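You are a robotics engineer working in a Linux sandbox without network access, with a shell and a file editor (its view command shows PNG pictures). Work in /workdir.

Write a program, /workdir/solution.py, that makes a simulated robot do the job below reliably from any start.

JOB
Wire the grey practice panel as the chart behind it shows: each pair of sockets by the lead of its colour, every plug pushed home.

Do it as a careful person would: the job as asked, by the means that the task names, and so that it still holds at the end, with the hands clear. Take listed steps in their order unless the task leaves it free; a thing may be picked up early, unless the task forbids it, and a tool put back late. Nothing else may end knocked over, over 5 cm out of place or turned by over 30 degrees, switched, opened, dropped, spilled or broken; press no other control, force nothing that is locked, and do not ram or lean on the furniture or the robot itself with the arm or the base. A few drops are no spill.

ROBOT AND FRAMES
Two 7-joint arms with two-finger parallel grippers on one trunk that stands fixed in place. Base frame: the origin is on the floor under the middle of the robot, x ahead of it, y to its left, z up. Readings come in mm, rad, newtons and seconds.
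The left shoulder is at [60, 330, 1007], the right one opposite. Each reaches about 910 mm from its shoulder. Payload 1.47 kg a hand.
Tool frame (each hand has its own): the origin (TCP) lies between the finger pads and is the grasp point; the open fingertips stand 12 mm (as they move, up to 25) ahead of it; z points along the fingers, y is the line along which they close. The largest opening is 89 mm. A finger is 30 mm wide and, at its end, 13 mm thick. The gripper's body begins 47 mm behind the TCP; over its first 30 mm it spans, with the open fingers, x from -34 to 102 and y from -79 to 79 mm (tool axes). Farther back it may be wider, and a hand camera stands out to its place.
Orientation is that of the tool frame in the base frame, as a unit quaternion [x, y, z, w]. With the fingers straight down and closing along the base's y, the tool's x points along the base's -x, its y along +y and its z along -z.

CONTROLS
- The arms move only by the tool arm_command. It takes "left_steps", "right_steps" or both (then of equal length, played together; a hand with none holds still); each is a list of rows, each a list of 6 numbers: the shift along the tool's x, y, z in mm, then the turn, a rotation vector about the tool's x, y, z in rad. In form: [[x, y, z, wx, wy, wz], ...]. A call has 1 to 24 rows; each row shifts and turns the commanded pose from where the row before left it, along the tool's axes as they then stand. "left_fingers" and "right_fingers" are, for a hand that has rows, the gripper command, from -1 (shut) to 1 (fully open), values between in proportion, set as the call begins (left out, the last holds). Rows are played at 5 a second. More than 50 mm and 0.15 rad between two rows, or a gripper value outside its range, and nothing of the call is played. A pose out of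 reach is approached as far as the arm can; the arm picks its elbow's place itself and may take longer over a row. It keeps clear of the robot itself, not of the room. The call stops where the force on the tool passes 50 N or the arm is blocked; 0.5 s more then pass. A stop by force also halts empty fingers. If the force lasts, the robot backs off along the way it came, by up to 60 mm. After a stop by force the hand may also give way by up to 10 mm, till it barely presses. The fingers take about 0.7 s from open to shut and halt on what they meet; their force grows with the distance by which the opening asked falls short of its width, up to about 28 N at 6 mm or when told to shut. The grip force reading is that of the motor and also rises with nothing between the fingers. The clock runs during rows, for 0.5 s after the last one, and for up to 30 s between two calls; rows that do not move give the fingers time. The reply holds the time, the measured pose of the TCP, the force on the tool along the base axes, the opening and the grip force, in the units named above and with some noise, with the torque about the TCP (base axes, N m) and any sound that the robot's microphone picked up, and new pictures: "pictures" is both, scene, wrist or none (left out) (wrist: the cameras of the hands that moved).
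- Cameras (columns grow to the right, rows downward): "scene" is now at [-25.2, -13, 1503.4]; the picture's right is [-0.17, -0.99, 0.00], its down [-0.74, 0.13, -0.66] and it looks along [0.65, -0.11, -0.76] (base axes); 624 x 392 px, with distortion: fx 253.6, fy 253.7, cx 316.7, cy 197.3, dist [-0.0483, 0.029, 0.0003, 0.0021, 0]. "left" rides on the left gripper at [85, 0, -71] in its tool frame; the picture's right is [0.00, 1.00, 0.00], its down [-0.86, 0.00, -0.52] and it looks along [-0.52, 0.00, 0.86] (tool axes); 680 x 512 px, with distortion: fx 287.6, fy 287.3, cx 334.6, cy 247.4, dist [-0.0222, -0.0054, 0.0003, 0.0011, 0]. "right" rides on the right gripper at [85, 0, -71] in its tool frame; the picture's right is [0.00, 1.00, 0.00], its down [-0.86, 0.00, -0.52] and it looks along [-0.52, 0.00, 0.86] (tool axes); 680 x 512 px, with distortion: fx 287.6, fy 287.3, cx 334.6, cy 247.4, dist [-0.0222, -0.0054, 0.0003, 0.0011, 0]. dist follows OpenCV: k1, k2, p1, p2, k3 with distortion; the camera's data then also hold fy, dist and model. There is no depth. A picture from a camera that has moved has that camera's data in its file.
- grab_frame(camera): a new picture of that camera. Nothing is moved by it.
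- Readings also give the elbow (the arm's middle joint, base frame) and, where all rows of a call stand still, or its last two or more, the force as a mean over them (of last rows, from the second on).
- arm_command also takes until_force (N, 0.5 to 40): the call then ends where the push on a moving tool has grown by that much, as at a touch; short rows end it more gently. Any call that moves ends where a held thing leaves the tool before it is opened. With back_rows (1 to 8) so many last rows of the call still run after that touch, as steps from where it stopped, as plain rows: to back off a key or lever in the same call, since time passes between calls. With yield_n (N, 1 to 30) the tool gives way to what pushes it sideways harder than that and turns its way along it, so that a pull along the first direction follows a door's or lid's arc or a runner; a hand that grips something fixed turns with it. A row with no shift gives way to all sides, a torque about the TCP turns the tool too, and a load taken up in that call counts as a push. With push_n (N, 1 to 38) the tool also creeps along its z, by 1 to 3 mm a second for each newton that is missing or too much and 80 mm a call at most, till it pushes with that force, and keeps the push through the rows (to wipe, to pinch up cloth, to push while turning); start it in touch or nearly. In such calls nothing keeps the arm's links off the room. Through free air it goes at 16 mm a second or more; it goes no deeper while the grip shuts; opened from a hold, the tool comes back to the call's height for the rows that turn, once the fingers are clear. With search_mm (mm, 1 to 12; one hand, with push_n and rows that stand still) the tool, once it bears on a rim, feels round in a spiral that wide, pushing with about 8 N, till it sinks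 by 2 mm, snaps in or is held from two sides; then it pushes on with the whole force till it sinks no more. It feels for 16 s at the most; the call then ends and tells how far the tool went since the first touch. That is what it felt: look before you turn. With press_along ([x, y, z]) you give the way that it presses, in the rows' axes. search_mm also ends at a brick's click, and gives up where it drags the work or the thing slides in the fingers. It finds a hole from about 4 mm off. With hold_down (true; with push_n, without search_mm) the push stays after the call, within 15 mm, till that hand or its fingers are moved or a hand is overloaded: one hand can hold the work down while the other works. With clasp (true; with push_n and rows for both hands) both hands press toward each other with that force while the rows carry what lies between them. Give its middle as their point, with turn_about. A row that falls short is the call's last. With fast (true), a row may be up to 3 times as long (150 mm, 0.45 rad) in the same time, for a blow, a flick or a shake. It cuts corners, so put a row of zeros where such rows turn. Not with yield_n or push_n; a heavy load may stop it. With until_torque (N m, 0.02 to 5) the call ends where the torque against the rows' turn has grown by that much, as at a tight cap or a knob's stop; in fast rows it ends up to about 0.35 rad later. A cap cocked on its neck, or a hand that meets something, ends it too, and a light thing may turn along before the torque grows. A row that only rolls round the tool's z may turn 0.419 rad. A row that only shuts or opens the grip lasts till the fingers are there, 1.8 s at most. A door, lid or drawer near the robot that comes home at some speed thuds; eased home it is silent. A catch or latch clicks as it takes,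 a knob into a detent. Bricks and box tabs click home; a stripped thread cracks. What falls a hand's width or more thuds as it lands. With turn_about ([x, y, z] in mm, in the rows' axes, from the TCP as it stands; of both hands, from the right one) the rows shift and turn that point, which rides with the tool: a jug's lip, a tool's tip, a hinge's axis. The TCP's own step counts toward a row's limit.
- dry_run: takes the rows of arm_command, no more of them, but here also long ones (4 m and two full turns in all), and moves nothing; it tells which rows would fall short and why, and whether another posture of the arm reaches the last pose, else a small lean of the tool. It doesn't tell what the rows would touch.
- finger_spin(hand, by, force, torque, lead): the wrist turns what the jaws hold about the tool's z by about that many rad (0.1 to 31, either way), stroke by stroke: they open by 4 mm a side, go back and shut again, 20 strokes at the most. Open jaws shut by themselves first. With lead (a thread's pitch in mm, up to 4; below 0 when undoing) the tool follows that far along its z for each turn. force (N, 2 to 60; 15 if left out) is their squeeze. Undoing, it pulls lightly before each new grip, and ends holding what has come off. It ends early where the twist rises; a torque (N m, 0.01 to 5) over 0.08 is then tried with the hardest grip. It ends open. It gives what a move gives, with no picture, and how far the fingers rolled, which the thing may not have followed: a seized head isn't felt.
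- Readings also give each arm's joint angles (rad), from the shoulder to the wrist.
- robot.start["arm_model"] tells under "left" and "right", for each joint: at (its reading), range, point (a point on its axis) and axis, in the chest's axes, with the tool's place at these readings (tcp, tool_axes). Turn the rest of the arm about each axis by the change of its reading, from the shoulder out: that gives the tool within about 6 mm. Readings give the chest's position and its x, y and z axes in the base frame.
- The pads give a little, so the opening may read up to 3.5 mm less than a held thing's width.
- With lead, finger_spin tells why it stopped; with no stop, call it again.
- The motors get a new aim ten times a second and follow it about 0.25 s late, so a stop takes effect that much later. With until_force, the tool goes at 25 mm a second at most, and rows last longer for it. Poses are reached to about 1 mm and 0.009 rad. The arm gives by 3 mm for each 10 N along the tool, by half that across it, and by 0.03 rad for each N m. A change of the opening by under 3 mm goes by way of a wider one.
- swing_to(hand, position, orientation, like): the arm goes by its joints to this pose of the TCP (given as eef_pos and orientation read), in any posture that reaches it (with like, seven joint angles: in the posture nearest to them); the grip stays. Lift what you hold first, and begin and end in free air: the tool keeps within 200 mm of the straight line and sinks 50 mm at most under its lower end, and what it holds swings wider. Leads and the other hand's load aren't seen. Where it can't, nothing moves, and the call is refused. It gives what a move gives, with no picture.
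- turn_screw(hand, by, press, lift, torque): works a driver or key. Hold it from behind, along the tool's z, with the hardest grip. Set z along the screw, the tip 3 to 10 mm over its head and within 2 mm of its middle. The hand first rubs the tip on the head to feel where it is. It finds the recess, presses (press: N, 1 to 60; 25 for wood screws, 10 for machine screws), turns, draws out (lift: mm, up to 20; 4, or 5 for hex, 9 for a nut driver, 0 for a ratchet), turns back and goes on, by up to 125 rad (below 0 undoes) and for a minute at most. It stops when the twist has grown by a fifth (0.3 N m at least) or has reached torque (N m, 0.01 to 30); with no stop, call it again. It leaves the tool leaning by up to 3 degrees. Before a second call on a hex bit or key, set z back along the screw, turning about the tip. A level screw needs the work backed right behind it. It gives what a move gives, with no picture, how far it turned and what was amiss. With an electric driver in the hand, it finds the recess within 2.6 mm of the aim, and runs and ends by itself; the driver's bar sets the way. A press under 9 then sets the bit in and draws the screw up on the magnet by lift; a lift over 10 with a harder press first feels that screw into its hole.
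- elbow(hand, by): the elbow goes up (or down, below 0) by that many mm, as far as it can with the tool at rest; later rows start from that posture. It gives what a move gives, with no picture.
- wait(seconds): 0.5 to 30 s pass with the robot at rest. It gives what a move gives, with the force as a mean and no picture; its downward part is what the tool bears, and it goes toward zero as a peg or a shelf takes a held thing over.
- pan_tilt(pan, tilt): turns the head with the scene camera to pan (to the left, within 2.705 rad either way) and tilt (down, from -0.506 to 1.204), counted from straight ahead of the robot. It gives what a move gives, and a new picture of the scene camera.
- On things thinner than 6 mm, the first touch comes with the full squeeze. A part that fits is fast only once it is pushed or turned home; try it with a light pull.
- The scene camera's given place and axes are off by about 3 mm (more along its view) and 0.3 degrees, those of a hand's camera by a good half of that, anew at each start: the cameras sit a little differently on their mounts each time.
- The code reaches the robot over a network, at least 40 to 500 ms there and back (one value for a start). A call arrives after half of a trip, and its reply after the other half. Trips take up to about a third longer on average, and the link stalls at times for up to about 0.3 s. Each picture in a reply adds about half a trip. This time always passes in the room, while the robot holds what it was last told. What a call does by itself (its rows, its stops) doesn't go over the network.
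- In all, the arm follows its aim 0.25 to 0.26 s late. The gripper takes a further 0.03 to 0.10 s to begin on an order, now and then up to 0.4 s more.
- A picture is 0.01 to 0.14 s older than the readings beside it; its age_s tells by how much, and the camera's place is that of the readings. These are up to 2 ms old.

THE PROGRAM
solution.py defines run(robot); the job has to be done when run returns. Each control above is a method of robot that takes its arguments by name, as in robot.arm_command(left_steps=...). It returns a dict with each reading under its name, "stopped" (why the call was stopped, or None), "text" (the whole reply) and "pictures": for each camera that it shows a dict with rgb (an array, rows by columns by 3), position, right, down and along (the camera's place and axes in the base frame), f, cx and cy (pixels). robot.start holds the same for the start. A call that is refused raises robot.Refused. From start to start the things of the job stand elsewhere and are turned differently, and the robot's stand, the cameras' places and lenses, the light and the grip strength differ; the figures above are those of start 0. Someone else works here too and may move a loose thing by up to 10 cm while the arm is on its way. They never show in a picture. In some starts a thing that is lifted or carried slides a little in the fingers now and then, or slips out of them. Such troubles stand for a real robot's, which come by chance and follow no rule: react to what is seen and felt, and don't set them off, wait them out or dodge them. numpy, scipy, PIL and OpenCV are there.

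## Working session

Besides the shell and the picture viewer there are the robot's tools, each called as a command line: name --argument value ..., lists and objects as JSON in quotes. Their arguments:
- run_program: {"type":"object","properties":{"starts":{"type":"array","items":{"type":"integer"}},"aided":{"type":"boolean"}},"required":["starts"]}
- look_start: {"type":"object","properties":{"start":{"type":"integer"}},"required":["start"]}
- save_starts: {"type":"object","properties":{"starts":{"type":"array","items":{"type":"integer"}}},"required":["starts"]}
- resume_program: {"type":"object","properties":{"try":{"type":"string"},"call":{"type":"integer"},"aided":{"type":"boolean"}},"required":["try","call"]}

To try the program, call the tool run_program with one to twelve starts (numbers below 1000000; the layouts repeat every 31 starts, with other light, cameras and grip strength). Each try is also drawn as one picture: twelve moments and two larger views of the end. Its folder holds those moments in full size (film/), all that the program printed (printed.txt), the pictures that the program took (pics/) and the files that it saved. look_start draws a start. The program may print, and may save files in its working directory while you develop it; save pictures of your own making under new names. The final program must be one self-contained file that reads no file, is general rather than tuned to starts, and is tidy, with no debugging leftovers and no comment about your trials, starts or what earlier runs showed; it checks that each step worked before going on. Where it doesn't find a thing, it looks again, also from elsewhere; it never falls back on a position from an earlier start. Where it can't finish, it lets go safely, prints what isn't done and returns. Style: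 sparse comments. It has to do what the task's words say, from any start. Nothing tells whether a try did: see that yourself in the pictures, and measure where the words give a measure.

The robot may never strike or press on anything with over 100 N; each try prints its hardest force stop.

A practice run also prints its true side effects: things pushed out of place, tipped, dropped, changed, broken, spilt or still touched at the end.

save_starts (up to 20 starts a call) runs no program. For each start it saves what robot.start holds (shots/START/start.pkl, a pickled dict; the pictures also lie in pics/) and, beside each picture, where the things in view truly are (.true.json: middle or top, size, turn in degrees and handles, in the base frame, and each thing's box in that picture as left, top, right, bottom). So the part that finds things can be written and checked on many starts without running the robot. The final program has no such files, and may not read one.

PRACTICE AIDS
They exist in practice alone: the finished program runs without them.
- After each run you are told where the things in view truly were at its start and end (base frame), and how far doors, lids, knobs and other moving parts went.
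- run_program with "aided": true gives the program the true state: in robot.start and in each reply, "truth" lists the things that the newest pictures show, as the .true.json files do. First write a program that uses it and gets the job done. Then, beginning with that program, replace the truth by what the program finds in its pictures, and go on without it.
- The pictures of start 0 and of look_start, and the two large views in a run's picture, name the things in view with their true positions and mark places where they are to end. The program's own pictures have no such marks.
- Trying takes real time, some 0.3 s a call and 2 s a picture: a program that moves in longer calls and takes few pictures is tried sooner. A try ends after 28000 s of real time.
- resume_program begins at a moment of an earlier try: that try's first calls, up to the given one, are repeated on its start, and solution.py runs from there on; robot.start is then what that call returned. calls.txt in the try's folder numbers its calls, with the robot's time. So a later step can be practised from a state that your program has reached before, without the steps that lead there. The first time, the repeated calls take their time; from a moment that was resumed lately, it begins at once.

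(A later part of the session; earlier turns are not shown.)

```bash
cd /workdir && cat p4_job.py devlib.py build.py dv.py
```

```text
SURVEY = (((-150, 100, 220), 15), ((-150, -100, 220), 15), ((-45, 0, 220), 0))
TURNED = (((-160, 100, 220), -28, 15), ((-160, -100, 220), 28, 15), ((-60, 0, 220), 0, 0),
          ((-70, 0, 140), 0, 10))
LIGHT, PULL, PUSH = 4., 5., 13.     # N


class Unfinished(Exception):
    pass


class Move:
    """A hand takes a lead by a grip, toward a socket; if not direct, it only lays it down nearer."""

    def __init__(self, cost, hand, grip, socket, direct):
        self.cost, self.hand, self.grip, self.socket, self.direct = cost, hand, grip, socket, direct


class Job:
    def __init__(self, robot):
        readings = dict(robot.start)
        self.hands = [Hand(robot, side, readings) for side in SHOULDERS]
        self.hand = self.hands[1]
        self.panel = self.bench = self.scene = None
        self.wiring, self.snapped, self.pushed, self.failures = {}, set(), [], []
        self.aside = 0.

    def use(self, hand):
        for other in self.hands:
            if other is not hand:
                other.park()
        self.hand = hand
        return hand

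    def nearest(self, point):
        return min(self.hands, key=lambda hand: hand.distance(point))

    def set_up(self):
        for y in (0, -220, 220):
            hand = self.use(self.hands[int(y <= 0)])
            view = hand.look_from(Pose([420, y, TABLE + 230], 0, 20))
            score, panel = search_panel([view], np.arange(440, 780, 2.5), y + np.arange(-300, 300, 2.5),
                                        np.arange(-30, 31.))
            if score > 4:
                self.panel = fit_panel([view], panel, lift=.3)[0]
                break
        else:
            raise Unfinished('the panel was not found')
        for hand in sorted(self.hands, key=lambda hand: hand is not self.hand):
            views = self.calibrate(self.use(hand))
        self.bench = Bench(self.panel, find_tapes(views[:3], self.panel))
        for x, y, z in ((-110, 0, 360), (-150, 60, 400), (-80, -60, 340), (-180, 0, 330)):
            self.wiring = read_chart(self.look([x, y, z], 0, 55))
            if self.wiring:
                return
        raise Unfinished('the chart could not be read')

    def look(self, place, yaw, pitch):
        pose = Pose(self.panel.world(place), self.panel.heading + yaw, pitch)
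        return self.hand.look_from(self.hand.pulled_in(pose))

    def calibrate(self, hand):
        for _ in range(3):
            views = [self.look(*pose) for pose in TURNED]
            mount, panel, misfit = fit_mount(views, self.panel)
            dev.note('mount', hand.side, mount[:3], mount[3:] * 100, misfit, panel.world([65, 0, 0]), panel.heading)  #D
            if misfit < .3:
                hand.mount, self.panel = mount, panel
                for view in views:
                    view.origin, view.axes = view.mounted(mount)
                return views
            self.find_panel_again(views[2:])
        raise Unfinished('the sockets could not be measured')

    def find_panel_again(self, views):
        (x, y, _), heading = self.panel.origin, self.panel.heading
        shifts = np.arange(-130, 130, 2.5)
        score, panel = search_panel(views, x + shifts, y + shifts, heading + np.arange(-35, 36.))
        if score > 1.5:
            self.panel = fit_panel(views, panel)[0]

    def survey(self, aside, back=0.):
        poses = [Pose(self.panel.world([x - back, y + aside, z]), self.panel.heading, pitch)
                 for (x, y, z), pitch in SURVEY]
        if max(self.hand.distance(pose.point) for pose in poses) > 720:
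            self.use(self.nearest(poses[2].point))
        hand = self.hand
        shift = max((hand.pulled_in(pose, 670).point - pose.point for pose in poses), key=np.linalg.norm)
        poses[:2] = sorted(poses[:2], key=lambda pose: abs(pose.point[1] - hand.pose.point[1]))
        views = [hand.look_from(pose.shifted(shift)) for pose in poses]
        for view in views:
            view.hide_tapes(self.bench.tapes)
        fits = [fit_panel(views, Panel(*self.panel.world([0, slip, 0]), self.panel.heading))
                for slip in (0, PITCH, -PITCH)]
        if fits[0][1] >= max(40, fits[1][1], fits[2][1]):
            self.panel = fits[0][0]
        else:
            self.find_panel_again(views)
        self.scene = Scene(views, self.panel, self.bench, self.wiring, self.snapped)
        self.snapped &= {socket for socket in self.scene.seated if self.scene.gap(socket) < 3.5}
        dev.note('SURVEY', self.panel.world([65, 0, 0]), self.panel.heading, [f[1] for f in fits], 'seated', {s: '%.1f/%.2f' % (self.scene.gap(s), p.score) for s, p in self.scene.seated.items()})  #D
        dev.note('  loose', ' '.join('%s(%d,%d,%.1f h%d t%d %.2f)' % (COLOURS[p.colour][0], *self.panel.local(p.centre), p.heading, p.tilt, p.score) for ps in self.scene.loose.values() for p in ps))  #D
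        dev.store('scene', panel=[*self.panel.origin, self.panel.heading], mounts={h.side: h.mount for h in self.hands}, tapes=self.bench.tapes, front=[*self.bench.front.origin, self.bench.front.heading], snapped=set(self.snapped), wiring=self.wiring, leads=self.scene.leads, plugs=[(p.colour, p.centre, p.axis, p.score) for p in self.scene.plugs])  #D

    def is_home(self, socket):
        return socket in self.snapped or (socket in self.scene.seated and self.scene.gap(socket) < 1.5
                                          and self.pushed.count(socket) >= 2)

    def open_ends(self):
        return [(k, socket) for k, sockets in self.wiring.items() for socket in sockets
                if not (self.scene and self.is_home(socket))]

    def moves(self):
        """All that could be done next, the best first. A lead's lower plug goes in before its upper."""
        scene, moves = self.scene, []
        for k, (lower, upper) in self.wiring.items():
            empty = [socket for socket in (lower, upper) if socket not in scene.seated]
            if not empty:
                continue
            base = disturbance(scene, k) + 1.5 if len(empty) == 2 else 0
            grips = [grip_on(scene, plug) for plug in scene.loose[k]]
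            leftmost = max(grips, key=lambda grip: grip.target[1], default=None)
            for grip in grips:
                crossed = len(grips) == 2 and (grip is leftmost) != (lower[1] < upper[1])
                cost = base + .15 * crossed + 1.5 * max(.75 - grip.plug.score, 0)
                if abs(grip.plug.tilt) < 28:
                    moves += self.by_each_hand(cost, grip, empty[0], True)
                moves += self.by_each_hand(cost + .6 + abs(grip.plug.tilt) / 100, grip, empty[0], False)
            for plug in scene.loose[k] or [None]:
                for grip in cable_grips(scene, k, plug):
                    moves += self.by_each_hand(base + (.9 if plug else 1.8), grip, empty[0], False)
        return sorted((move for move in moves if move.cost < 9), key=lambda move: move.cost)

    def by_each_hand(self, cost, grip, socket, direct):
        cost += grip.cost + .7 * sum(k == grip.colour and np.linalg.norm(place - grip.target) < 12
                                     for k, place in self.failures)
        moves = []
        for hand in self.hands:
            reach = hand.distance(grip.pose.point)
            if direct:
                reach = max(reach, hand.distance(self.seat(socket).point))
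            turn = abs(self.yaw_of(hand, grip))
            if reach < 760:
                moves.append(Move(cost + max(reach - 640, 0) / 500 + .3 * (reach > 715) + turn / 500
                                  + .05 * (hand is not self.hand), hand, grip, socket, direct))
        return moves

    @staticmethod
    def yaw_of(hand, grip):
        headings = [grip.pose.yaw] if grip.plug else [grip.pose.yaw, grip.pose.yaw + 180]
        return min((hand.yaw_for(grip.pose.point, heading) for heading in headings), key=abs)

    def seat(self, socket, reach=REACH):
        """The hand's pose with a held plug home in a socket."""
        return Pose(self.panel.socket(socket) + [-HOME - BACK, 0, reach] @ self.panel.axes, self.panel.heading)

    def feasible(self, move):
        hand = self.use(move.hand)
        grip = move.grip.turn_to(self.yaw_of(hand, move.grip))
        path = [grip.entry.at_height(TABLE + 200), grip.entry, grip.pose, grip.exit.at_height(CARRY)]
        if move.direct:
            seat = self.seat(move.socket)
            path += [seat.at_height(CARRY + 25), seat.shifted(8 * self.panel.axes[0])]
        return hand.reaches(*path)

    def work(self):
        looks = itertools.cycle([(170, 0), (-170, 0), (0, 70), (0, 0)])
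        idle = 0
        self.survey(0)
        for _ in range(45):
            if not self.open_ends():
                return
            proud = [socket for _, socket in self.open_ends() if socket in self.scene.seated
                     and self.pushed.count(socket) < 5]
            if proud:
                self.push_again(proud[0])
            else:
                move = next((move for move in self.moves()[:12] if self.feasible(move)), None)
                if move is None or (move.cost > 1.7 and not move.grip.plug and not idle):
                    idle += 1
                    if idle > 8:
                        raise Unfinished('no way to take the remaining plugs was found')
                    self.bench.margin = 15 if idle <= 4 else 130
                    self.survey(*next(looks))
                    continue
                idle = 0
                self.carry_out(move)
            self.survey(self.aside)
        raise Unfinished('too many tries')

    def carry_out(self, move):
        hand, k = move.hand, move.grip.colour
        dev.note('MOVE', COLOURS[k], move.socket, hand.side, 'direct' if move.direct else 'shift', 'plug' if move.grip.plug else 'cable', move.cost, self.panel.local(move.grip.target), 'yaw %.0f' % move.grip.pose.yaw)  #D
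        rest = [plug for plug in self.scene.loose[k] if plug is not move.grip.plug]
        rest = rest or [plug for colour, plugs in self.scene.loose.items() if colour != k for plug in plugs]
        self.aside = np.clip(.5 * np.mean([self.panel.local(plug.centre)[1] for plug in rest] or [0]), -110, 110)
        grip = self.look_closer(move)
        done = grip is not None and self.take(grip)
        if done:
            reach = float((grip.target - hand.pose.point) @ hand.axes[:, 2])
            firm = move.direct and 11.5 < hand.read('grip_width') < 14.2
            done = self.plug_in(grip, move.socket, reach) if firm else self.lay_aside(grip, move.socket, reach)
        if not done:
            dev.note('FAILED')  #D
            self.failures.append((k, (grip or move.grip).target))
        self.let_go()

    def look_closer(self, move):
        """The grip as planned again with a view from above it; None if the lead is no longer there."""
        hand, grip, views = move.hand, move.grip, list(self.scene.views)
        k = grip.colour
        for _ in range(2):
            above = Pose([*grip.pose.point[:2], max(CARRY, grip.pose.point[2] + 70)], grip.pose.yaw)
            hand.move(above.at_height(max(above.point[2], TABLE + 190)), rest=0, opening=OPEN)
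            views.append(hand.look_from(above, OPEN))
            views[-1].hide_tapes(self.bench.tapes)
            self.scene = Scene(views, self.panel, self.bench, self.wiring, self.snapped)
            if grip.plug:
                grips = [grip_on(self.scene, plug) for plug in self.scene.loose[k]
                         if outline_score(views[-1:], k, plug.centre, plug.axis, slack=5) > .3]
            else:
                grips = [new for plug in self.scene.loose[k] or [None] for new in cable_grips(self.scene, k, plug)]
            grips = [new for new in grips if np.linalg.norm(new.target - grip.target) < 20 and new.cost < 9]
            if not grips:
                return None
            new = min(grips, key=lambda new: new.cost + np.linalg.norm(new.target - grip.target) / 20)
            turn = wrap(new.pose.yaw - grip.pose.yaw) if grip.plug else wrap(2 * (new.pose.yaw - grip.pose.yaw)) / 2
            dev.note('  closer', new.target - grip.target, 'turn', float(turn), 'pitch', new.pose.pitch, 'cost', float(grip.cost), float(new.cost), 'entry', frame_of(new.pose) @ (new.entry.point - new.pose.point), 'exit', frame_of(new.pose) @ (new.exit.point - new.pose.point), 'z', new.pose.point[2], new.plug and new.plug.score)  #D
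            if new.cost > grip.cost + .6:
                return None
            grip = new.turn_to(grip.pose.yaw + turn)
            if abs(turn) < 12:
                return grip
            if not hand.reaches(grip.entry, grip.pose):
                return None
        return None

    def take(self, grip):
        hand = self.hand
        above = grip.entry.at_height(hand.pose.point[2])
        ready = grip.entry.at_height(max(grip.entry.point[2], grip.pose.point[2] + 17))
        if not (hand.move(above, ready, rest=0, until_force=LIGHT) and hand.settle(ready, until_force=LIGHT)):
            return False
        hand.move(grip.entry, grip.over, grip.pose, step=10, rest=0, until_force=LIGHT)
        if np.linalg.norm(hand.pose.point - grip.pose.point) < 4:
            width = hand.grip(SHUT)
            dev.note('  width', width)  #D
            if (4 < width < 14.6) if grip.plug else (.8 < width < 6):
                return True
            hand.grip(OPEN)
        if np.linalg.norm((hand.pose.point - grip.entry.point)[:2]) > 4:
            hand.move(hand.pose.at_height(grip.over.point[2]), grip.entry, rest=0, until_force=LIGHT)
        return False

    def carry(self, grip, *path):
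        """Draws the held lead out and along the path. Where it catches, it is brought back."""
        hand = self.hand
        height = max(CARRY, grip.pose.point[2] + 40)
        lifted = Pose([*grip.exit.point[:2], height], grip.exit.yaw)
        clear = lifted.shifted(-max(self.panel.local(lifted.point)[0] + 60, 0) * self.panel.axes[0])
        path = [grip.over.shifted(UP), grip.exit, lifted, clear, *path]
        caught = sum(k == grip.colour for k, _ in self.failures)
        if hand.move(*path, rest=0, until_force=min(PULL + caught, 9)) and self.holds():
            return True
        if self.holds():
            here = hand.pose
            if np.linalg.norm((here.point - grip.exit.point)[:2]) > 30 and here.point[2] > height - 45:
                hand.move(here.at_height(max(height, here.point[2])), clear, lifted, rest=0, until_force=PULL + 3)
            hand.move(Pose([*hand.pose.point[:2], grip.pose.point[2]], hand.pose.yaw, grip.pose.pitch),
                      rest=0, until_force=LIGHT)
        return False

    def holds(self):
        return self.hand.read('grip_width') > .8

    def spot_for(self, grip, socket, reach):
        hands = [self.hand, self.nearest(self.seat(socket).point)]
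        yaw = None if grip.plug else self.hand.pose.yaw
        spot = free_spot(self.scene, grip.colour, hands, socket, yaw)
        dev.note('  spot', self.panel.local(spot.point), spot.yaw)  #D
        return spot.at_height(TABLE + max(TIP + 1, reach + (BARREL if grip.plug else CABLE)))

    def lay_aside(self, grip, socket, reach):
        spot = self.spot_for(grip, socket, reach)
        if not self.carry(grip, spot.at_height(CARRY)):
            return False
        self.hand.move(spot, rest=0, until_force=LIGHT)
        return True

    def plug_in(self, grip, socket, reach):
        hand, panel, k = self.hand, self.panel, grip.colour
        ahead = panel.axes[0]
        near = self.seat(socket, reach).shifted(-23 * ahead)
        down = near.shifted(way_to_socket(self.scene, k, near))
        above = down.at_height(max(CARRY, near.point[2] + 22))
        dev.note('  side', panel.axes @ (down.point - near.point), 'reach', reach)  #D

        # If the other plug will be dragged along, it is led round the cables that hang before the panel.
        detour = []
        if any(np.linalg.norm(plug.centre - near.point) > 260 for plug in self.scene.loose[k]):
            detour = [Pose(panel.world([-195, panel.local(pose.point)[1], CARRY - TABLE]), pose.yaw)
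                      for pose in (grip.exit, above)]
        if not self.carry(grip, *detour, above):
            return False
        if hand.move(down, near, rest=1, until_force=PULL) and self.holds():
            hand.settle(near, until_force=PULL)
            offset = self.check_hold(k, socket, reach)
            if offset is not None and self.find_hole(socket, near.shifted(offset)):
                return True
        if self.holds():
            spot = self.spot_for(grip, socket, reach)
            hand.move(near, down, above, spot.at_height(CARRY), rest=0, until_force=PULL + 3)
            hand.move(hand.pose.at_height(spot.point[2]), rest=0, until_force=LIGHT)
        return False

    def check_hold(self, k, socket, reach):
        """The shift that lines the pin up with its socket; None if the plug or the panel has moved."""
        hand = self.hand
        hand.play(np.zeros((1, 6)))
        view = hand.look()
        meant = Plug(k, hand.pose.point + hand.axes @ [-BACK, 0, reach], -hand.axes[:, 0])
        held = meant.refitted([view], (.1, .1, .6, 2, .6))
        panel, agreeing = fit_panel([view], self.panel, lift=20)
        moved = self.panel.axes @ (panel.socket(socket) - self.panel.socket(socket))
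        slipped = self.panel.axes @ (held.centre - meant.centre)
        dev.note('  hold', slipped, 'tilt', held.tilt, 'score', held.score, 'rims', agreeing, moved)  #D
        if held.score < .25 or np.linalg.norm(slipped) > 7 or (agreeing > 25 and np.linalg.norm(moved) > 6):
            return None
        return self.panel.axes[1] * moved[1] * (agreeing > 25)

    def push(self, socket, line, force):
        """Pushes along a socket's line; tells how far short of home the hand then is."""
        hand, ahead = self.hand, self.panel.axes[0]
        home = self.seat(socket).point
        goal = line.shifted(ahead * ((home - line.point) @ ahead + 14))
        reply = hand.play(hand.rows([goal], 2, 6.5), until_force=force)
        dev.moved(hand, goal, reply, force)  #D
        short = float((home - hand.pose.point) @ ahead)
        dev.note('  push', short, self.panel.axes @ (hand.pose.point - line.point))  #D
        if 'snap' in reply['text'] and short < 8:
            self.snapped.add(socket)
        return short

    def find_hole(self, socket, near):
        hand = self.hand
        for left, up in ((0, 0), (0, 2.7), (0, -2.7), (2.7, 0), (-2.7, 0), (0, 5.4), (0, -5.4)):
            line = near.shifted([0, left, up] @ self.panel.axes)
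            hand.settle(line, until_force=PULL)
            short = self.push(socket, line, PUSH)
            if socket not in self.snapped and -6 < short < 9 and self.holds():
                short = self.push(socket, hand.pose, PUSH)
                self.pushed.append(socket)
            if socket in self.snapped or -6 < short < 9:
                return True
            hand.move(line, step=5, rest=0)
            if short <= -6 or not self.holds():
                break
        return False

    def push_again(self, socket):
        """Takes a plug that stands in its socket once more and pushes it home."""
        seat = self.seat(socket)
        hand = self.use(self.nearest(seat.point))
        pose = seat.shifted(-(max(self.scene.gap(socket), 0) + 1) * self.panel.axes[0])
        down = pose.shifted(way_to_socket(self.scene, self.scene.seated[socket].colour, pose) * 0)
        dev.note('PUSH AGAIN', socket)  #D
        hand.move(down.at_height(TABLE + 190), rest=0, opening=OPEN)
        ready = pose.shifted(17 * UP)
        if (hand.move(ready, rest=0, until_force=LIGHT) and hand.settle(ready, until_force=LIGHT)
                and hand.move(pose, step=10, rest=0, until_force=LIGHT) and hand.grip(SHUT) > 11):
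            self.push(socket, hand.pose, PUSH + 3)
        self.pushed.append(socket)
        self.let_go()

    def let_go(self):
        hand = self.hand
        if hand.read('grip_width') < OPEN - 3:
            hand.grip(OPEN)
        for _ in range(3):
            here = hand.pose
            if here.point[2] > CARRY + 30 or hand.move(here.shifted(45 * UP), rest=0, until_force=LIGHT):
                break
            hand.move(here.shifted(-12 * direction(here.yaw)), rest=0, opening=OPEN + 10, until_force=LIGHT)
        hand.rise()

    def finish(self):
        if self.hand.pose.point[2] < TABLE + 150:
            self.let_go()
        self.hand.park()


def run(robot):
    job = Job(robot)
    try:
        job.set_up()
        job.work()
        print('All ten plugs are home.')
    except (Unfinished, robot.Refused) as trouble:
        left = [f'{COLOURS[k]} in {("lower", "upper")[row]} socket {col + 1}' for k, (row, col) in job.open_ends()]
        print(f'Stopped: {trouble}. Not done: {", ".join(left) or "all leads"}.')
    job.finish()


import pickle, time as _time
class Dev:
    def __init__(s): s.calls=[]; s.lines=[]; s.npic=0; s.keep=[]; s.t=0
    def note(s,*a):
        with np.printoptions(precision=1,suppress=True):
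            s.lines.append(f'[{len(s.calls)} t{s.t:.0f} p{s.npic}] '+' '.join(f'{x:.2f}' if isinstance(x,float) else str(x) for x in a))
    def pic(s): s.npic+=1
    def store(s,kind,**k): s.keep.append((kind,len(s.calls),s.npic,k))
    def moved(s,h,goal,r,options):
        p=h.pose; extra=[l for l in r['text'].split('\n') if not l.startswith(('left','right','chest','head','time_s'))]
        s.note('  mv',h.side[0],goal.point,'%.0f'%goal.yaw,'err',p.point-goal.point,'%.1f'%(p.yaw-goal.yaw),'F',np.array(r.get(h.side+'_mean force',r[h.side+'_ft_force'])),'w',r[h.side+'_grip_width'],options or '',(r['stopped'] or '')[:70],str(extra)[:150] if extra else '')
    def save(s):
        open('notes.txt','w').write('\n'.join(s.lines)+'\n'); pickle.dump((s.calls,s.keep),open('log.pkl','wb'))
dev=Dev()
class Proxy:
    def __init__(s,r): s._r=r; s.start=r.start; s.Refused=r.Refused; dev.keep.append(('start',0,0,{k:v for k,v in r.start.items() if k!='pictures'}))
    def __getattr__(s,n):
        def f(**k):
            r=getattr(s._r,n)(**k); dev.t=r.get('time_s',dev.t)
            dev.calls.append((n,k,{a:b for a,b in r.items() if a!='pictures'})); return r
        return f
_run=run
def run(robot):
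    import traceback
    try: _run(Proxy(robot))
    except Exception:
        dev.note(traceback.format_exc()); print(traceback.format_exc())
    finally: dev.save()
import sys,re
parts=['p1_vis.py','p2_arm.py']+[a for a in sys.argv[1:] if a.endswith('.py')]
if len(parts)==2: parts+=['p3_plan.py','p4_job.py']
s=''.join(open(p).read() for p in parts)
if 'final' in sys.argv: s=''.join(l for l in s.splitlines(True) if not l.rstrip().endswith('#D'))
else: s+=open('devlib.py').read()
open('solution.py','w').write(s)
compile(s,'solution.py','exec'); print(len(s.splitlines()),'lines')
import json,glob,os,pickle,cv2,numpy as np
CAM=np.array([85,0,-71.]); 
CA=np.array([[0,1,0],[-.8566,0,-.516],[-.516,0,.8566]])
def loadpic(f):
    f=f[:-4] if f.endswith('.png') else f
    c=json.load(open(f+'.json')); c['rgb']=cv2.imread(f+'.png')[:,:,::-1].copy(); return c
def mkview(M,f,opening=0):
    c=loadpic(f); A=np.array([c['right'],c['down'],c['along']]); R=A.T@CA
    v=M.View(c,np.array(c['position'])-R@CAM,R,opening); v.rgb=c['rgb']; return v
PAL=np.array([[255,0,0],[255,128,0],[255,255,0],[0,255,0],[60,60,255]],np.uint8)
def labimg(v):
    o=(v.rgb*0.8).astype(np.uint8); m=v.label>=0; o[m]=PAL[v.label[m]]
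    e=cv2.morphologyEx(v.hidden.astype(np.uint8),cv2.MORPH_GRADIENT,np.ones((2,2),np.uint8))>0; o[e]=(0,255,255)
    return o
def sheet(ims,cols,sc,out='v/a.png',flip=True,names=None):
    ims=[cv2.resize(i[::-1,::-1] if flip else i,None,fx=sc,fy=sc,interpolation=cv2.INTER_AREA if sc<1 else cv2.INTER_CUBIC) for i in ims]
    if names:
        for i,n in zip(ims,names): cv2.putText(i,n,(3,14),0,0.5,(255,0,255),1)
    while len(ims)%cols: ims.append(np.zeros_like(ims[0]))
    cv2.imwrite(out,np.vstack([np.hstack(ims[k:k+cols]) for k in range(0,len(ims),cols)])[:,:,::-1])
def survey(s):
    return sorted(glob.glob(f'runs/008_start{s}/pics/*.png'))[3:]
def wrist(run):
    return [f for f in sorted(glob.glob(f'runs/{run}/pics/*.png'),key=lambda f:int(os.path.basename(f).split('_')[0])) if 'scene' not in f and not os.path.basename(f).startswith('000')]
def calls(run): return pickle.load(open(f'runs/{run}/log.pkl','rb'))
def drawplugs(v,plugs,im=None):
    im=v.rgb.copy() if im is None else im
    for g in plugs:
        uv=v.project(g.at(np.array([-29.,-18,14,29])))[0]
        P=[tuple(int(round(x)) for x in p) for p in uv]
        cv2.line(im,P[0],P[3],(255,255,255),1); cv2.circle(im,P[3],2,(255,0,255),-1); cv2.circle(im,P[2],1,(0,0,0),-1); cv2.circle(im,P[1],1,(0,0,0),-1)
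    return im
def mapimg(M,panel,clouds,plugs=(),extra=None,sc=1.5):
    W,H=int(700*sc),int(420*sc); im=np.full((H+int(150*sc),W,3),40,np.uint8)
    def px(P):
        q=panel.local(np.array(P,float)); return (int((350-q[1])*sc),int((130-q[0])*sc))
    def pz(P):
        q=panel.local(np.array(P,float)); return (int((350-q[1])*sc),H+int((145-q[2])*sc))
    for x0,x1 in((0,65),(65,130)): cv2.rectangle(im,px(panel.world([x0,180,0])),px(panel.world([x1,-180,0])),(150,150,150),1)
    cv2.line(im,(0,H+int(145*sc)),(W,H+int(145*sc)),(150,150,150),1)
    for k,c in enumerate(clouds):
        for P in c:
            col=tuple(int(v) for v in PAL[k])
            cv2.circle(im,px(P),1 if P[2]<747 else 2,col,-1); cv2.circle(im,pz(P),1,col,-1)
    for g in plugs:
        cv2.line(im,px(g.at(-29.)),px(g.at(29.)),(255,255,255),1); cv2.circle(im,px(g.at(29.)),3,(255,0,255),-1)
        cv2.putText(im,'%.2f'%g.score,px(g.at(40.)),0,.4,(255,255,255),1)
    if extra: extra(im,px)
    return im
```

```bash
cd /workdir && python3 build.py
```

```text
1312 lines
```

run_program --starts '[11,16]' --aided true

```text
start 11: the program ran to its end; ended at 712 s after 354 calls; force stops 0; side effects: none; picture: runs/011_start11/film.png
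truly, at the start (base frame, mm): blue lead middle [378.0, 165.0, 743.0]; blue plug middle [478.0, 169.0, 746.0], turned -97.0 degrees; blue plug middle [474.0, 134.0, 746.0], turned -97.0 degrees; red lead middle [361.0, 87.0, 743.0]; red plug middle [460.0, 70.0, 746.0], turned -110.0 degrees; red plug middle [448.0, 37.0, 746.0], turned -110.0 degrees; yellow lead middle [393.0, -30.0, 743.0]; yellow plug middle [490.0, -8.0, 746.0], turned -88.0 degrees; yellow plug middle [492.0, -43.0, 746.0], turned -88.0 degrees; orange lead middle [400.0, -112.0, 743.0]; orange plug middle [497.0, -88.0, 746.0], turned -86.0 degrees; orange plug middle [499.0, -123.0, 746.0], turned -86.0 degrees; green lead middle [394.0, -181.0, 743.0]; green plug middle [494.0, -180.0, 746.0], turned -100.0 degrees; green plug middle [488.0, -215.0, 746.0], turned -100.0 degrees; practice panel middle [626.0, 14.0, 807.0], turned -89.0 degrees
truly, at the end (base frame, mm): blue lead middle [496.0, -61.0, 794.0]; blue plug middle [614.0, -52.0, 836.0], turned -89.0 degrees; blue plug middle [550.0, -119.0, 770.0], turned -89.0 degrees; red lead middle [505.0, 60.0, 782.0]; red plug middle [546.0, 145.0, 770.0], turned -89.0 degrees; red plug middle [613.0, 14.0, 836.0], turned -89.0 degrees; yellow lead middle [512.0, -31.0, 790.0]; yellow plug middle [547.0, 79.0, 770.0], turned -89.0 degrees; yellow plug middle [615.0, -118.0, 836.0], turned -89.0 degrees; orange lead middle [509.0, 62.0, 796.0]; orange plug middle [611.0, 146.0, 836.0], turned -89.0 degrees; orange plug middle [545.0, -53.0, 770.0], turned -90.0 degrees; green lead middle [505.0, 58.0, 816.0]; green plug middle [612.0, 80.0, 836.0], turned -89.0 degrees; green plug middle [548.0, 13.0, 770.0], turned -90.0 degrees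; brass spacer middle [378.0, 370.0, 749.0], turned -90.0 degrees
All ten plugs are home.

start 16: the program ran to its end; ended at 454 s after 231 calls; force stops 0; side effects: none; picture: runs/011_start16/film.png
truly, at the start (base frame, mm): blue lead middle [384.0, 240.0, 743.0]; blue plug middle [477.0, 276.0, 746.0], turned -79.0 degrees; blue plug middle [484.0, 242.0, 746.0], turned -79.0 degrees; red lead middle [389.0, 162.0, 743.0]; red plug middle [488.0, 178.0, 746.0], turned -91.0 degrees; red plug middle [488.0, 143.0, 746.0], turned -91.0 degrees; yellow lead middle [392.0, 59.0, 743.0]; yellow plug middle [487.0, 91.0, 746.0], turned -82.0 degrees; yellow plug middle [492.0, 56.0, 746.0], turned -82.0 degrees; orange lead middle [367.0, -3.0, 743.0]; orange plug middle [466.0, 11.0, 746.0], turned -93.0 degrees; orange plug middle [465.0, -24.0, 746.0], turned -93.0 degrees; green lead middle [433.0, -179.0, 743.0]; green plug middle [505.0, -109.0, 746.0], turned -56.0 degrees; green plug middle [524.0, -138.0, 746.0], turned -56.0 degrees; practice panel middle [634.0, 92.0, 807.0], turned -94.0 degrees
truly, at the end (base frame, mm): blue lead middle [384.0, 240.0, 743.0]; blue plug middle [477.0, 276.0, 746.0], turned -79.0 degrees; blue plug middle [484.0, 242.0, 747.0], turned -78.0 degrees; red lead middle [515.0, 145.0, 779.0]; red plug middle [566.0, 229.0, 770.0], turned -94.0 degrees; red plug middle [621.0, 93.0, 836.0], turned -94.0 degrees; yellow lead middle [518.0, 54.0, 785.0]; yellow plug middle [561.0, 163.0, 770.0], turned -94.0 degrees; yellow plug middle [612.0, -38.0, 836.0], turned -94.0 degrees; orange lead middle [523.0, 149.0, 797.0]; orange plug middle [631.0, 225.0, 836.0], turned -94.0 degrees; orange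 plug middle [551.0, 32.0, 770.0], turned -94.0 degrees; green lead middle [433.0, -179.0, 743.0]; green plug middle [505.0, -109.0, 746.0], turned -56.0 degrees; green plug middle [524.0, -138.0, 746.0], turned -56.0 degrees; practice panel middle [634.0, 92.0, 807.0], turned -94.0 degrees
Traceback (most recent call last):
  File "solution.py", line 1309, in run
    try: _run(Proxy(robot))
         ~~~~^^^^^^^^^^^^^^
  File "solution.py", line 1277, in run
    job.work()
    ~~~~~~~~^^
  File "solution.py", line 1069, in work
    self.survey(self.aside)
    ~~~~~~~~~~~^^^^^^^^^^^^
  File "solution.py", line 979, in survey
    self.find_panel_again(views)
    ~~~~~~~~~~~~~~~~~~~~~^^^^^^^
  File "solution.py", line 959, in find_panel_again
    score, panel = search_panel(views, x + shifts, y + shifts, heading + np.arange(-35, 36.))
                   ~~~~~~~~~~~~^^^^^^^^^^^^^^^^^^^^^^^^^^^^^^^^^^^^^^^^^^^^^^^^^^^^^^^^^^^^^^
  File "solution.py", line 222, in search_panel
    total = total + maps[socket[0]][i:i + len(xs), j:j + len(ys)]
            ~~~~~~^~~~~~~~~~~~~~~~~~~~~~~~~~~~~~~~~~~~~~~~~~~~~~~
ValueError: operands could not be broadcast together with shapes (104,104) (0,104)
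```

```bash
cd /workdir && grep -v '  mv ' runs/011_start11/notes.txt | cut -c1-260
```

```text
[11 t16 p5] mount right [ 1.6 -2.4  2.2] [-15.2   5.   -4. ] 0.10 [627.   13.4 740.1] 0.75
[21 t32 p9] mount left [ 0.   0.9 -0.6] [  2.7  -5.7 -15. ] 0.09 [626.1  14.  740. ] 0.81
[29 t43 p13] SURVEY [625.8  13.9 740. ] 0.78 [600, 484, 480] seated {}
[29 t43 p13]   loose r(-112,25,6.2 h-20 t0 0.93) r(-100,58,6.1 h-20 t0 0.92) o(-64,-134,6.4 h3 t0 0.92) o(-65,-99,5.9 h2 t0 0.90) y(-70,-54,6.1 h1 t0 0.90) y(-70,-19,5.7 h2 t0 0.87) g(-76,-226,5.8 h-10 t-1 0.87) g(-70,-192,5.7 h-11 t-1 0.85) b(-80,156,6.2 h-6 
[30 t43 p13] dry left every row is in reach
[30 t43 p13] MOVE red (0, 0) left direct plug 1.84 [-108.1   61.1    6.5] yaw -20
[33 t50 p14]   closer [0.1 0.1 0. ] turn -0.12 pitch 0.00 cost 0.00 0.00 entry [0. 0. 0.] exit [0. 0. 1.] z 766.00 0.92
[37 t60 p14]   width 12.90
[37 t60 p14]   side [0. 0. 0.] reach 18.90
[42 t74 p15]   hold [-1.8  0.2 -0.1] tilt -0.37 score 0.73 rims 55 [0.2 0.1 0. ]
[43 t78 p15]   push -0.94 [23.9  0.2  0.1]
[52 t90 p18] SURVEY [626.   14.  739.8] 0.80 [530, 413, 482] seated {(0, 0): '-0.6/0.80'}
[52 t90 p18]   loose r(-103,23,5.4 h-55 t0 0.92) o(-65,-99,5.8 h3 t0 0.91) o(-63,-134,5.7 h3 t0 0.89) y(-70,-20,5.8 h1 t0 0.89) y(-69,-54,5.8 h2 t0 0.88) g(-76,-227,5.3 h-11 t-1 0.89) g(-70,-192,5.6 h-10 t-1 0.87) b(-85,122,5.6 h-6 t0 0.94) b(-80,157,5.8 h-7 t
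[53 t90 p18] dry left every row is in reach
[53 t90 p18] MOVE red (1, 2) left direct plug 0.11 [-108.3   31.     6.7] yaw -56
[56 t98 p19]   closer [-0. -0.  0.] turn -0.06 pitch 0.00 cost 0.00 0.00 entry [0. 0. 0.] exit [0. 0. 1.] z 766.00 0.93
[59 t106 p19]   width 12.90
[59 t106 p19]   side [0. 0. 0.] reach 19.70
[64 t120 p20]   hold [-1.6  0.1 -0.2] tilt -1.54 score 0.73 rims 186 [-0.2  0.2  0.1]
[65 t124 p20]   push -0.33 [23.3 -0.4  0.3]
[74 t136 p23] SURVEY [626.  14. 740.] 0.78 [490, 375, 423] seated {(0, 0): '-0.1/0.84', (1, 2): '0.0/0.75'}
[74 t136 p23]   loose o(-65,-99,6.0 h3 t0 0.92) o(-63,-134,6.0 h3 t0 0.90) y(-71,-20,5.8 h2 t0 0.90) y(-70,-54,6.0 h2 t0 0.89) g(-76,-226,5.6 h-10 t-1 0.88) g(-70,-192,5.5 h-10 t-1 0.85) b(-81,156,6.2 h-6 t0 0.92) b(-86,122,6.2 h-6 t0 0.76)
[75 t136 p23] dry left every row is in reach
[75 t136 p23] MOVE yellow (0, 1) left direct plug 1.90 [-79.5 -20.3   6.5] yaw 2
[78 t142 p24]   closer [-0.   0.1  0. ] turn -0.10 pitch 0.00 cost 0.00 0.00 entry [0. 0. 0.] exit [0. 0. 1.] z 766.00 0.88
[82 t152 p24]   width 12.90
[82 t152 p24]   side [0. 0. 0.] reach 18.90
[86 t165 p25]   hold [-1.8  0.1 -0. ] tilt -0.38 score 0.69 rims 54 [-0.4  0.3  0. ]
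[87 t169 p25]   push 0.13 [22.9 -0.5  0.2]
[96 t182 p28] SURVEY [626.1  14.1 739.9] 0.79 [416, 299, 351] seated {(0, 0): '-0.2/0.81', (1, 2): '-0.8/0.71', (0, 1): '-0.1/0.57'}
[96 t182 p28]   loose o(-63,-134,5.8 h3 t0 0.90) o(-65,-100,5.8 h3 t0 0.89) y(-61,-51,5.6 h-41 t0 0.95) g(-76,-227,5.2 h-10 t-1 0.88) g(-69,-192,5.2 h-10 t-1 0.87) b(-80,157,5.6 h-6 t0 0.91) b(-85,122,5.8 h-7 t0 0.84)
[98 t187 p28] dry right every row is in reach
[98 t187 p28] MOVE yellow (1, 4) right direct plug 0.13 [-67.4 -45.5   6.6] yaw -42
[101 t193 p29]   closer [ 0.2 -0.1  0. ] turn -0.07 pitch 0.00 cost 0.00 0.00 entry [0. 0. 0.] exit [0. 0. 1.] z 766.00 0.93
[104 t202 p29]   width 12.80
[104 t202 p29]   side [0. 0. 0.] reach 19.30
[108 t214 p30]   hold [ 0.4 -0.7 -0.2] tilt -0.30 score 0.65 rims 92 [ 1.1 -0.6  0.1]
[109 t218 p30]   push -0.58 [23.6  0.5  0. ]
[118 t230 p33] SURVEY [626.8  13.5 740.3] 0.77 [337, 293, 276] seated {(0, 0): '-0.7/0.87', (1, 2): '-1.6/0.74', (0, 1): '0.5/0.74', (1, 4): '0.3/0.79'}
[118 t230 p33]   loose o(-65,-99,5.5 h3 t0 0.91) o(-63,-134,5.7 h3 t0 0.91) g(-76,-226,5.6 h-10 t0 0.91) g(-69,-192,5.5 h-10 t0 0.87) b(-81,156,6.4 h-6 t0 0.93) b(-86,122,6.4 h-7 t0 0.85)
[119 t230 p33] dry right every row is in reach
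[119 t230 p33] MOVE orange (0, 3) right direct plug 1.71 [ -72.1 -135.2    6.2] yaw 4
[122 t235 p34]   closer [ 0.1 -0.1  0. ] turn -0.18 pitch 0.00 cost 0.00 0.00 entry [0. 0. 0.] exit [0. 0. 1.] z 766.00 0.91
[126 t245 p34]   width 12.60
[126 t245 p34]   side [0. 8. 0.] reach 18.70
[130 t258 p35]   hold [-1.  -0.4  0.2] tilt -0.13 score 0.69 rims 47 [-0.1  0.  -0.3]
[132 t263 p35]   push 0.02 [23.   0.5 -0.4]
[141 t275 p38] SURVEY [627.1  13.5 740. ] 0.74 [282, 228, 210] seated {(0, 0): '-0.7/0.85', (1, 2): '-0.6/0.79', (0, 3): '-0.5/0.74', (0, 1): '0.5/0.72', (1, 4): '-0.6/0.72'}
[141 t275 p38]   loose o(-33,-95,6.7 h-43 t0 0.77) g(-69,-192,5.4 h-10 t0 0.91) g(-76,-226,5.4 h-10 t0 0.88) b(-81,157,6.1 h-6 t0 0.93) b(-86,122,6.1 h-6 t0 0.84)
[142 t275 p38] dry right every row is in reach
[142 t275 p38] MOVE orange (1, 0) right shift cable 1.00 [-101.2  -63.7   18. ] yaw 1
[145 t279 p39]   closer [ 0.5 -0.1  0. ] turn -0.79 pitch 0.00 cost 0.10 0.10 entry [0. 0. 0.] exit [-20.   0.   1.] z 777.44 None
[150 t289 p39]   width 3.00
[150 t289 p39]   spot [-167.    12.3    0. ] 0.57
[152 t291 p39] FAILED
[161 t303 p42] SURVEY [627.2  13.5 740. ] 0.79 [284, 228, 212] seated {(0, 0): '-0.6/0.87', (1, 2): '-0.9/0.77', (0, 3): '-0.2/0.71', (0, 1): '0.5/0.68', (1, 4): '-0.4/0.73'}
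[161 t303 p42]   loose o(-33,-95,6.9 h-43 t0 0.77) g(-76,-227,5.3 h-10 t0 0.91) g(-69,-192,5.6 h-10 t0 0.88) b(-81,157,6.4 h-6 t0 0.93) b(-86,122,6.5 h-6 t0 0.88)
[162 t303 p42] dry right every row is in reach
[162 t303 p42] MOVE orange (1, 0) right shift cable 1.06 [-116.7  -63.5   14.2] yaw 2
[165 t307 p43]   closer [2.4 0.1 0.5] turn 0.05 pitch 0.00 cost 0.16 0.15 entry [0. 0. 0.] exit [-25.  -0.   1.] z 774.21 None
[168 t315 p43]   width 2.70
[168 t315 p43]   spot [-167.    48.5   -0. ] 2.52
[170 t318 p43] FAILED
[179 t329 p46] SURVEY [627.1  13.6 740.1] 0.79 [284, 227, 212] seated {(0, 0): '-0.6/0.87', (1, 2): '-1.5/0.75', (0, 3): '0.6/0.73', (0, 1): '0.0/0.68', (1, 4): '-0.3/0.75'}
[179 t329 p46]   loose o(-33,-95,6.8 h-44 t0 0.82) g(-69,-192,5.4 h-10 t0 0.91) g(-76,-227,5.2 h-10 t-1 0.90) b(-81,157,6.2 h-7 t0 0.90) b(-86,122,6.4 h-6 t0 0.85)
[180 t329 p46] dry right every row is in reach
[180 t329 p46] MOVE orange (1, 0) right shift cable 1.11 [-130.1  -63.3   11.2] yaw -0
[183 t334 p47]   closer [-2.1  0.1 -0.6] turn -1.62 pitch 0.00 cost 0.21 0.22 entry [0. 0. 0.] exit [-20.   0.   1.] z 770.29 None
[187 t343 p47]   width 2.60
[187 t343 p47]   spot [-166.9   48.4   -0.1] -2.06
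[189 t345 p47] FAILED
[198 t357 p50] SURVEY [627.1  13.6 740.2] 0.79 [302, 248, 230] seated {(0, 0): '-0.3/0.88', (1, 2): '-0.4/0.77', (0, 3): '2.7/0.80', (0, 1): '0.5/0.74', (1, 4): '-0.2/0.78'}
[198 t357 p50]   loose o(-32,-94,6.8 h-35 t-3 0.79) g(-70,-192,6.0 h-10 t0 0.92) g(-76,-226,6.1 h-10 t0 0.88) b(-81,156,6.8 h-6 t0 0.91) b(-86,122,6.6 h-6 t0 0.88)
[199 t357 p50] dry right every row is in reach
[199 t357 p50] MOVE orange (1, 0) right shift cable 1.15 [-116.6  -35.2    2. ] yaw -24
[202 t362 p51]   closer [-0.3  0.2 -0.1] turn -0.14 pitch 0.00 cost 0.20 0.20 entry [0. 0. 0.] exit [-5. -0.  1.] z 765.30 None
[206 t371 p51]   width 2.50
[206 t371 p51]   spot [-166.9   48.4   -0.2] -23.90
[217 t397 p54] SURVEY [626.9  13.5 740.3] 0.79 [287, 237, 215] seated {(0, 0): '-0.7/0.88', (1, 2): '-0.7/0.77', (0, 3): '2.0/0.80', (0, 1): '0.7/0.72', (1, 4): '-0.8/0.75'}
[217 t397 p54]   loose o(-79,-15,6.5 h-23 t0 0.89) g(-76,-226,5.5 h-9 t0 0.90) g(-69,-192,5.3 h-10 t0 0.90) b(-81,156,6.4 h-6 t0 0.92) b(-86,122,6.4 h-6 t0 0.86)
[219 t402 p54] dry left every row is in reach
[219 t402 p54] MOVE orange (1, 0) left direct plug 0.67 [-87.  -12.    6.2] yaw -23
[222 t408 p55]   closer [0. 0. 0.] turn -0.16 pitch 0.00 cost 0.57 0.57 entry [-24.   0.   4.] exit [-49.   0.   5.] z 766.00 0.88
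[225 t418 p55]   width 12.90
[225 t418 p55]   side [0. 0. 0.] reach 19.70
[229 t434 p56]   hold [-1.6  0.1 -0.1] tilt -0.47 score 0.74 rims 60 [-1.7  1.  -0.3]
[231 t439 p56]   push 0.39 [22.6 -0.4 -0.1]
[240 t451 p59] SURVEY [626.   13.9 740. ] 0.80 [208, 169, 209] seated {(0, 0): '-0.2/0.76', (1, 2): '-0.2/0.67', (0, 3): '2.2/0.71', (1, 0): '-1.0/0.61', (0, 1): '-0.3/0.54', (1, 4): '-0.8/0.70'}
[240 t451 p59]   loose g(-76,-226,5.6 h-10 t-1 0.87) g(-70,-192,5.4 h-10 t-1 0.83) b(-81,157,6.0 h-7 t0 0.90) b(-86,122,6.3 h-6 t0 0.89)
[242 t457 p59] dry right every row is in reach
[242 t457 p59] MOVE green (0, 2) right direct plug 1.57 [ -85.1 -224.9    6.5] yaw -11
[245 t461 p60]   closer [ 0.4 -0.4  0. ] turn 0.51 pitch 0.00 cost 0.00 0.00 entry [0. 0. 0.] exit [0. 0. 1.] z 766.00 0.86
[249 t470 p60]   width 12.70
[249 t470 p60]   side [  0. -16.   0.] reach 19.40
[254 t489 p61]   hold [ 0.3 -1.  -0.3] tilt -0.89 score 0.46 rims 32 [ 1.3 -0.3  0. ]
[255 t493 p61]   push -0.49 [23.5  0.5  0. ]
[264 t505 p64] SURVEY [627.2  13.5 740.1] 0.79 [205, 142, 205] seated {(0, 0): '-0.6/0.85', (1, 2): '-0.9/0.74', (0, 3): '2.9/0.81', (1, 0): '-1.5/0.66', (0, 1): '-0.2/0.74', (1, 4): '0.3/0.72', (0, 2): '-0.6/0.90'}
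[264 t505 p64]   loose g(-81,-119,5.9 h-70 t0 0.83) b(-81,156,6.6 h-6 t0 0.92) b(-85,122,6.1 h-6 t0 0.88)
[266 t510 p64] dry left every row is in reach
[266 t510 p64] MOVE green (1, 1) left direct plug 0.19 [ -84.2 -111.1    6.4] yaw -71
[269 t514 p65]   closer [-0.4  0.1  0. ] turn -0.07 pitch 0.00 cost 0.00 0.00 entry [0. 0. 0.] exit [0. 0. 1.] z 766.00 0.74
[273 t524 p65]   width 12.70
[273 t524 p65]   side [0. 0. 0.] reach 20.10
[277 t539 p66]   hold [-1.6  0.1 -0.4] tilt -2.40 score 0.54 rims 64 [-1.1  0.7 -0.1]
[279 t544 p66]   push 0.53 [22.5 -0.1 -0.2]
[288 t556 p69] SURVEY [627.1  13.6 739.4] 0.59 [122, 69, 122] seated {(0, 0): '1.0/0.68', (1, 2): '-0.4/0.63', (0, 3): '2.3/0.81', (1, 0): '-0.2/0.51', (0, 1): '0.6/0.47', (1, 4): '-1.3/0.60', (0, 2): '0.3/0.73', (1, 1): '0.1/0.72'}
[288 t556 p69]   loose b(-82,156,6.2 h-7 t0 0.92) b(-87,122,6.4 h-7 t0 0.92)
[289 t556 p69] dry left every row is in reach
[289 t556 p69] MOVE blue (0, 4) left direct plug 1.59 [-95.7 123.6   7.1] yaw -7
[292 t560 p70]   closer [-0.  0.  0.] turn -0.27 pitch 0.00 cost 0.04 0.00 entry [0. 0. 0.] exit [-25.  -0.   1.] z 766.00 0.92
[295 t568 p70]   width 12.70
[295 t568 p70]   side [-0. -8.  0.] reach 19.90
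[299 t598 p71]   hold [-0.6  0.2 -0.2] tilt -0.13 score 0.73 rims 22 [-1.   0.6  0.6]
[300 t602 p71]   push 0.90 [22.1  0.3  0.2]
[309 t615 p74] SURVEY [627.1  13.6 739.4] 0.59 [67, 70, 67] seated {(0, 0): '0.7/0.74', (1, 2): '-0.6/0.73', (0, 3): '2.3/0.76', (1, 0): '1.1/0.65', (0, 1): '1.3/0.57', (1, 4): '-0.9/0.59', (0, 2): '0.5/0.67', (1, 1): '0.0/0.75', (0, 4): '0.1/0.77'}
[309 t615 p74]   loose b(-200,26,7.2 h104 t0 0.69)
[310 t615 p74] dry left every row is in reach
[310 t615 p74] MOVE blue (1, 3) left shift cable 1.06 [-187.3  -26.     3.3] yaw -79
[313 t622 p75]   closer [ 0.4 -1.  -0.8] turn 0.20 pitch 0.00 cost 0.00 0.00 entry [0. 0. 0.] exit [0. 0. 1.] z 765.30 None
[319 t633 p75]   width 2.80
[319 t633 p75]   spot [-154.7  -72.4    0.6] -78.81
[330 t658 p78] SURVEY [627.1  13.6 739.4] 0.59 [63, 69, 62] seated {(0, 0): '1.5/0.73', (1, 2): '0.5/0.66', (0, 3): '2.7/0.69', (1, 0): '1.5/0.65', (0, 1): '1.2/0.51', (1, 4): '-0.4/0.73', (0, 2): '0.5/0.78', (1, 1): '1.0/0.82', (0, 4): '0.2/0.80'}
[330 t658 p78]   loose b(-164,-18,6.3 h100 t0 0.76)
[331 t658 p78] dry left every row is in reach
[331 t658 p78] MOVE blue (1, 3) left direct plug 0.25 [-162.7  -27.2    7.1] yaw 100
[334 t666 p79]   closer [-0.1 -0.   0. ] turn 0.09 pitch 0.00 cost 0.00 0.00 entry [0. 0. 0.] exit [0. 0. 1.] z 766.00 0.79
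[337 t674 p79]   width 13.00
[337 t674 p79]   side [0. 0. 0.] reach 19.80
[342 t690 p80]   hold [-0.6  0.2 -0. ] tilt 0.33 score 0.75 rims 33 [-1.   0.4  0.6]
[344 t695 p80]   push 0.81 [22.2 -0.2  0.3]
[353 t707 p83] SURVEY [627.1  13.6 739.4] 0.59 [11, 16, 15] seated {(0, 0): '1.5/0.69', (1, 2): '0.2/0.67', (0, 3): '2.5/0.62', (1, 0): '1.3/0.60', (0, 1): '2.2/0.48', (1, 4): '-0.4/0.59', (0, 2): '0.6/0.82', (1, 1): '0.6/0.71', (0, 4): '0.3/0.81', (1, 3): '-0
[353 t707 p83]   loose 
```

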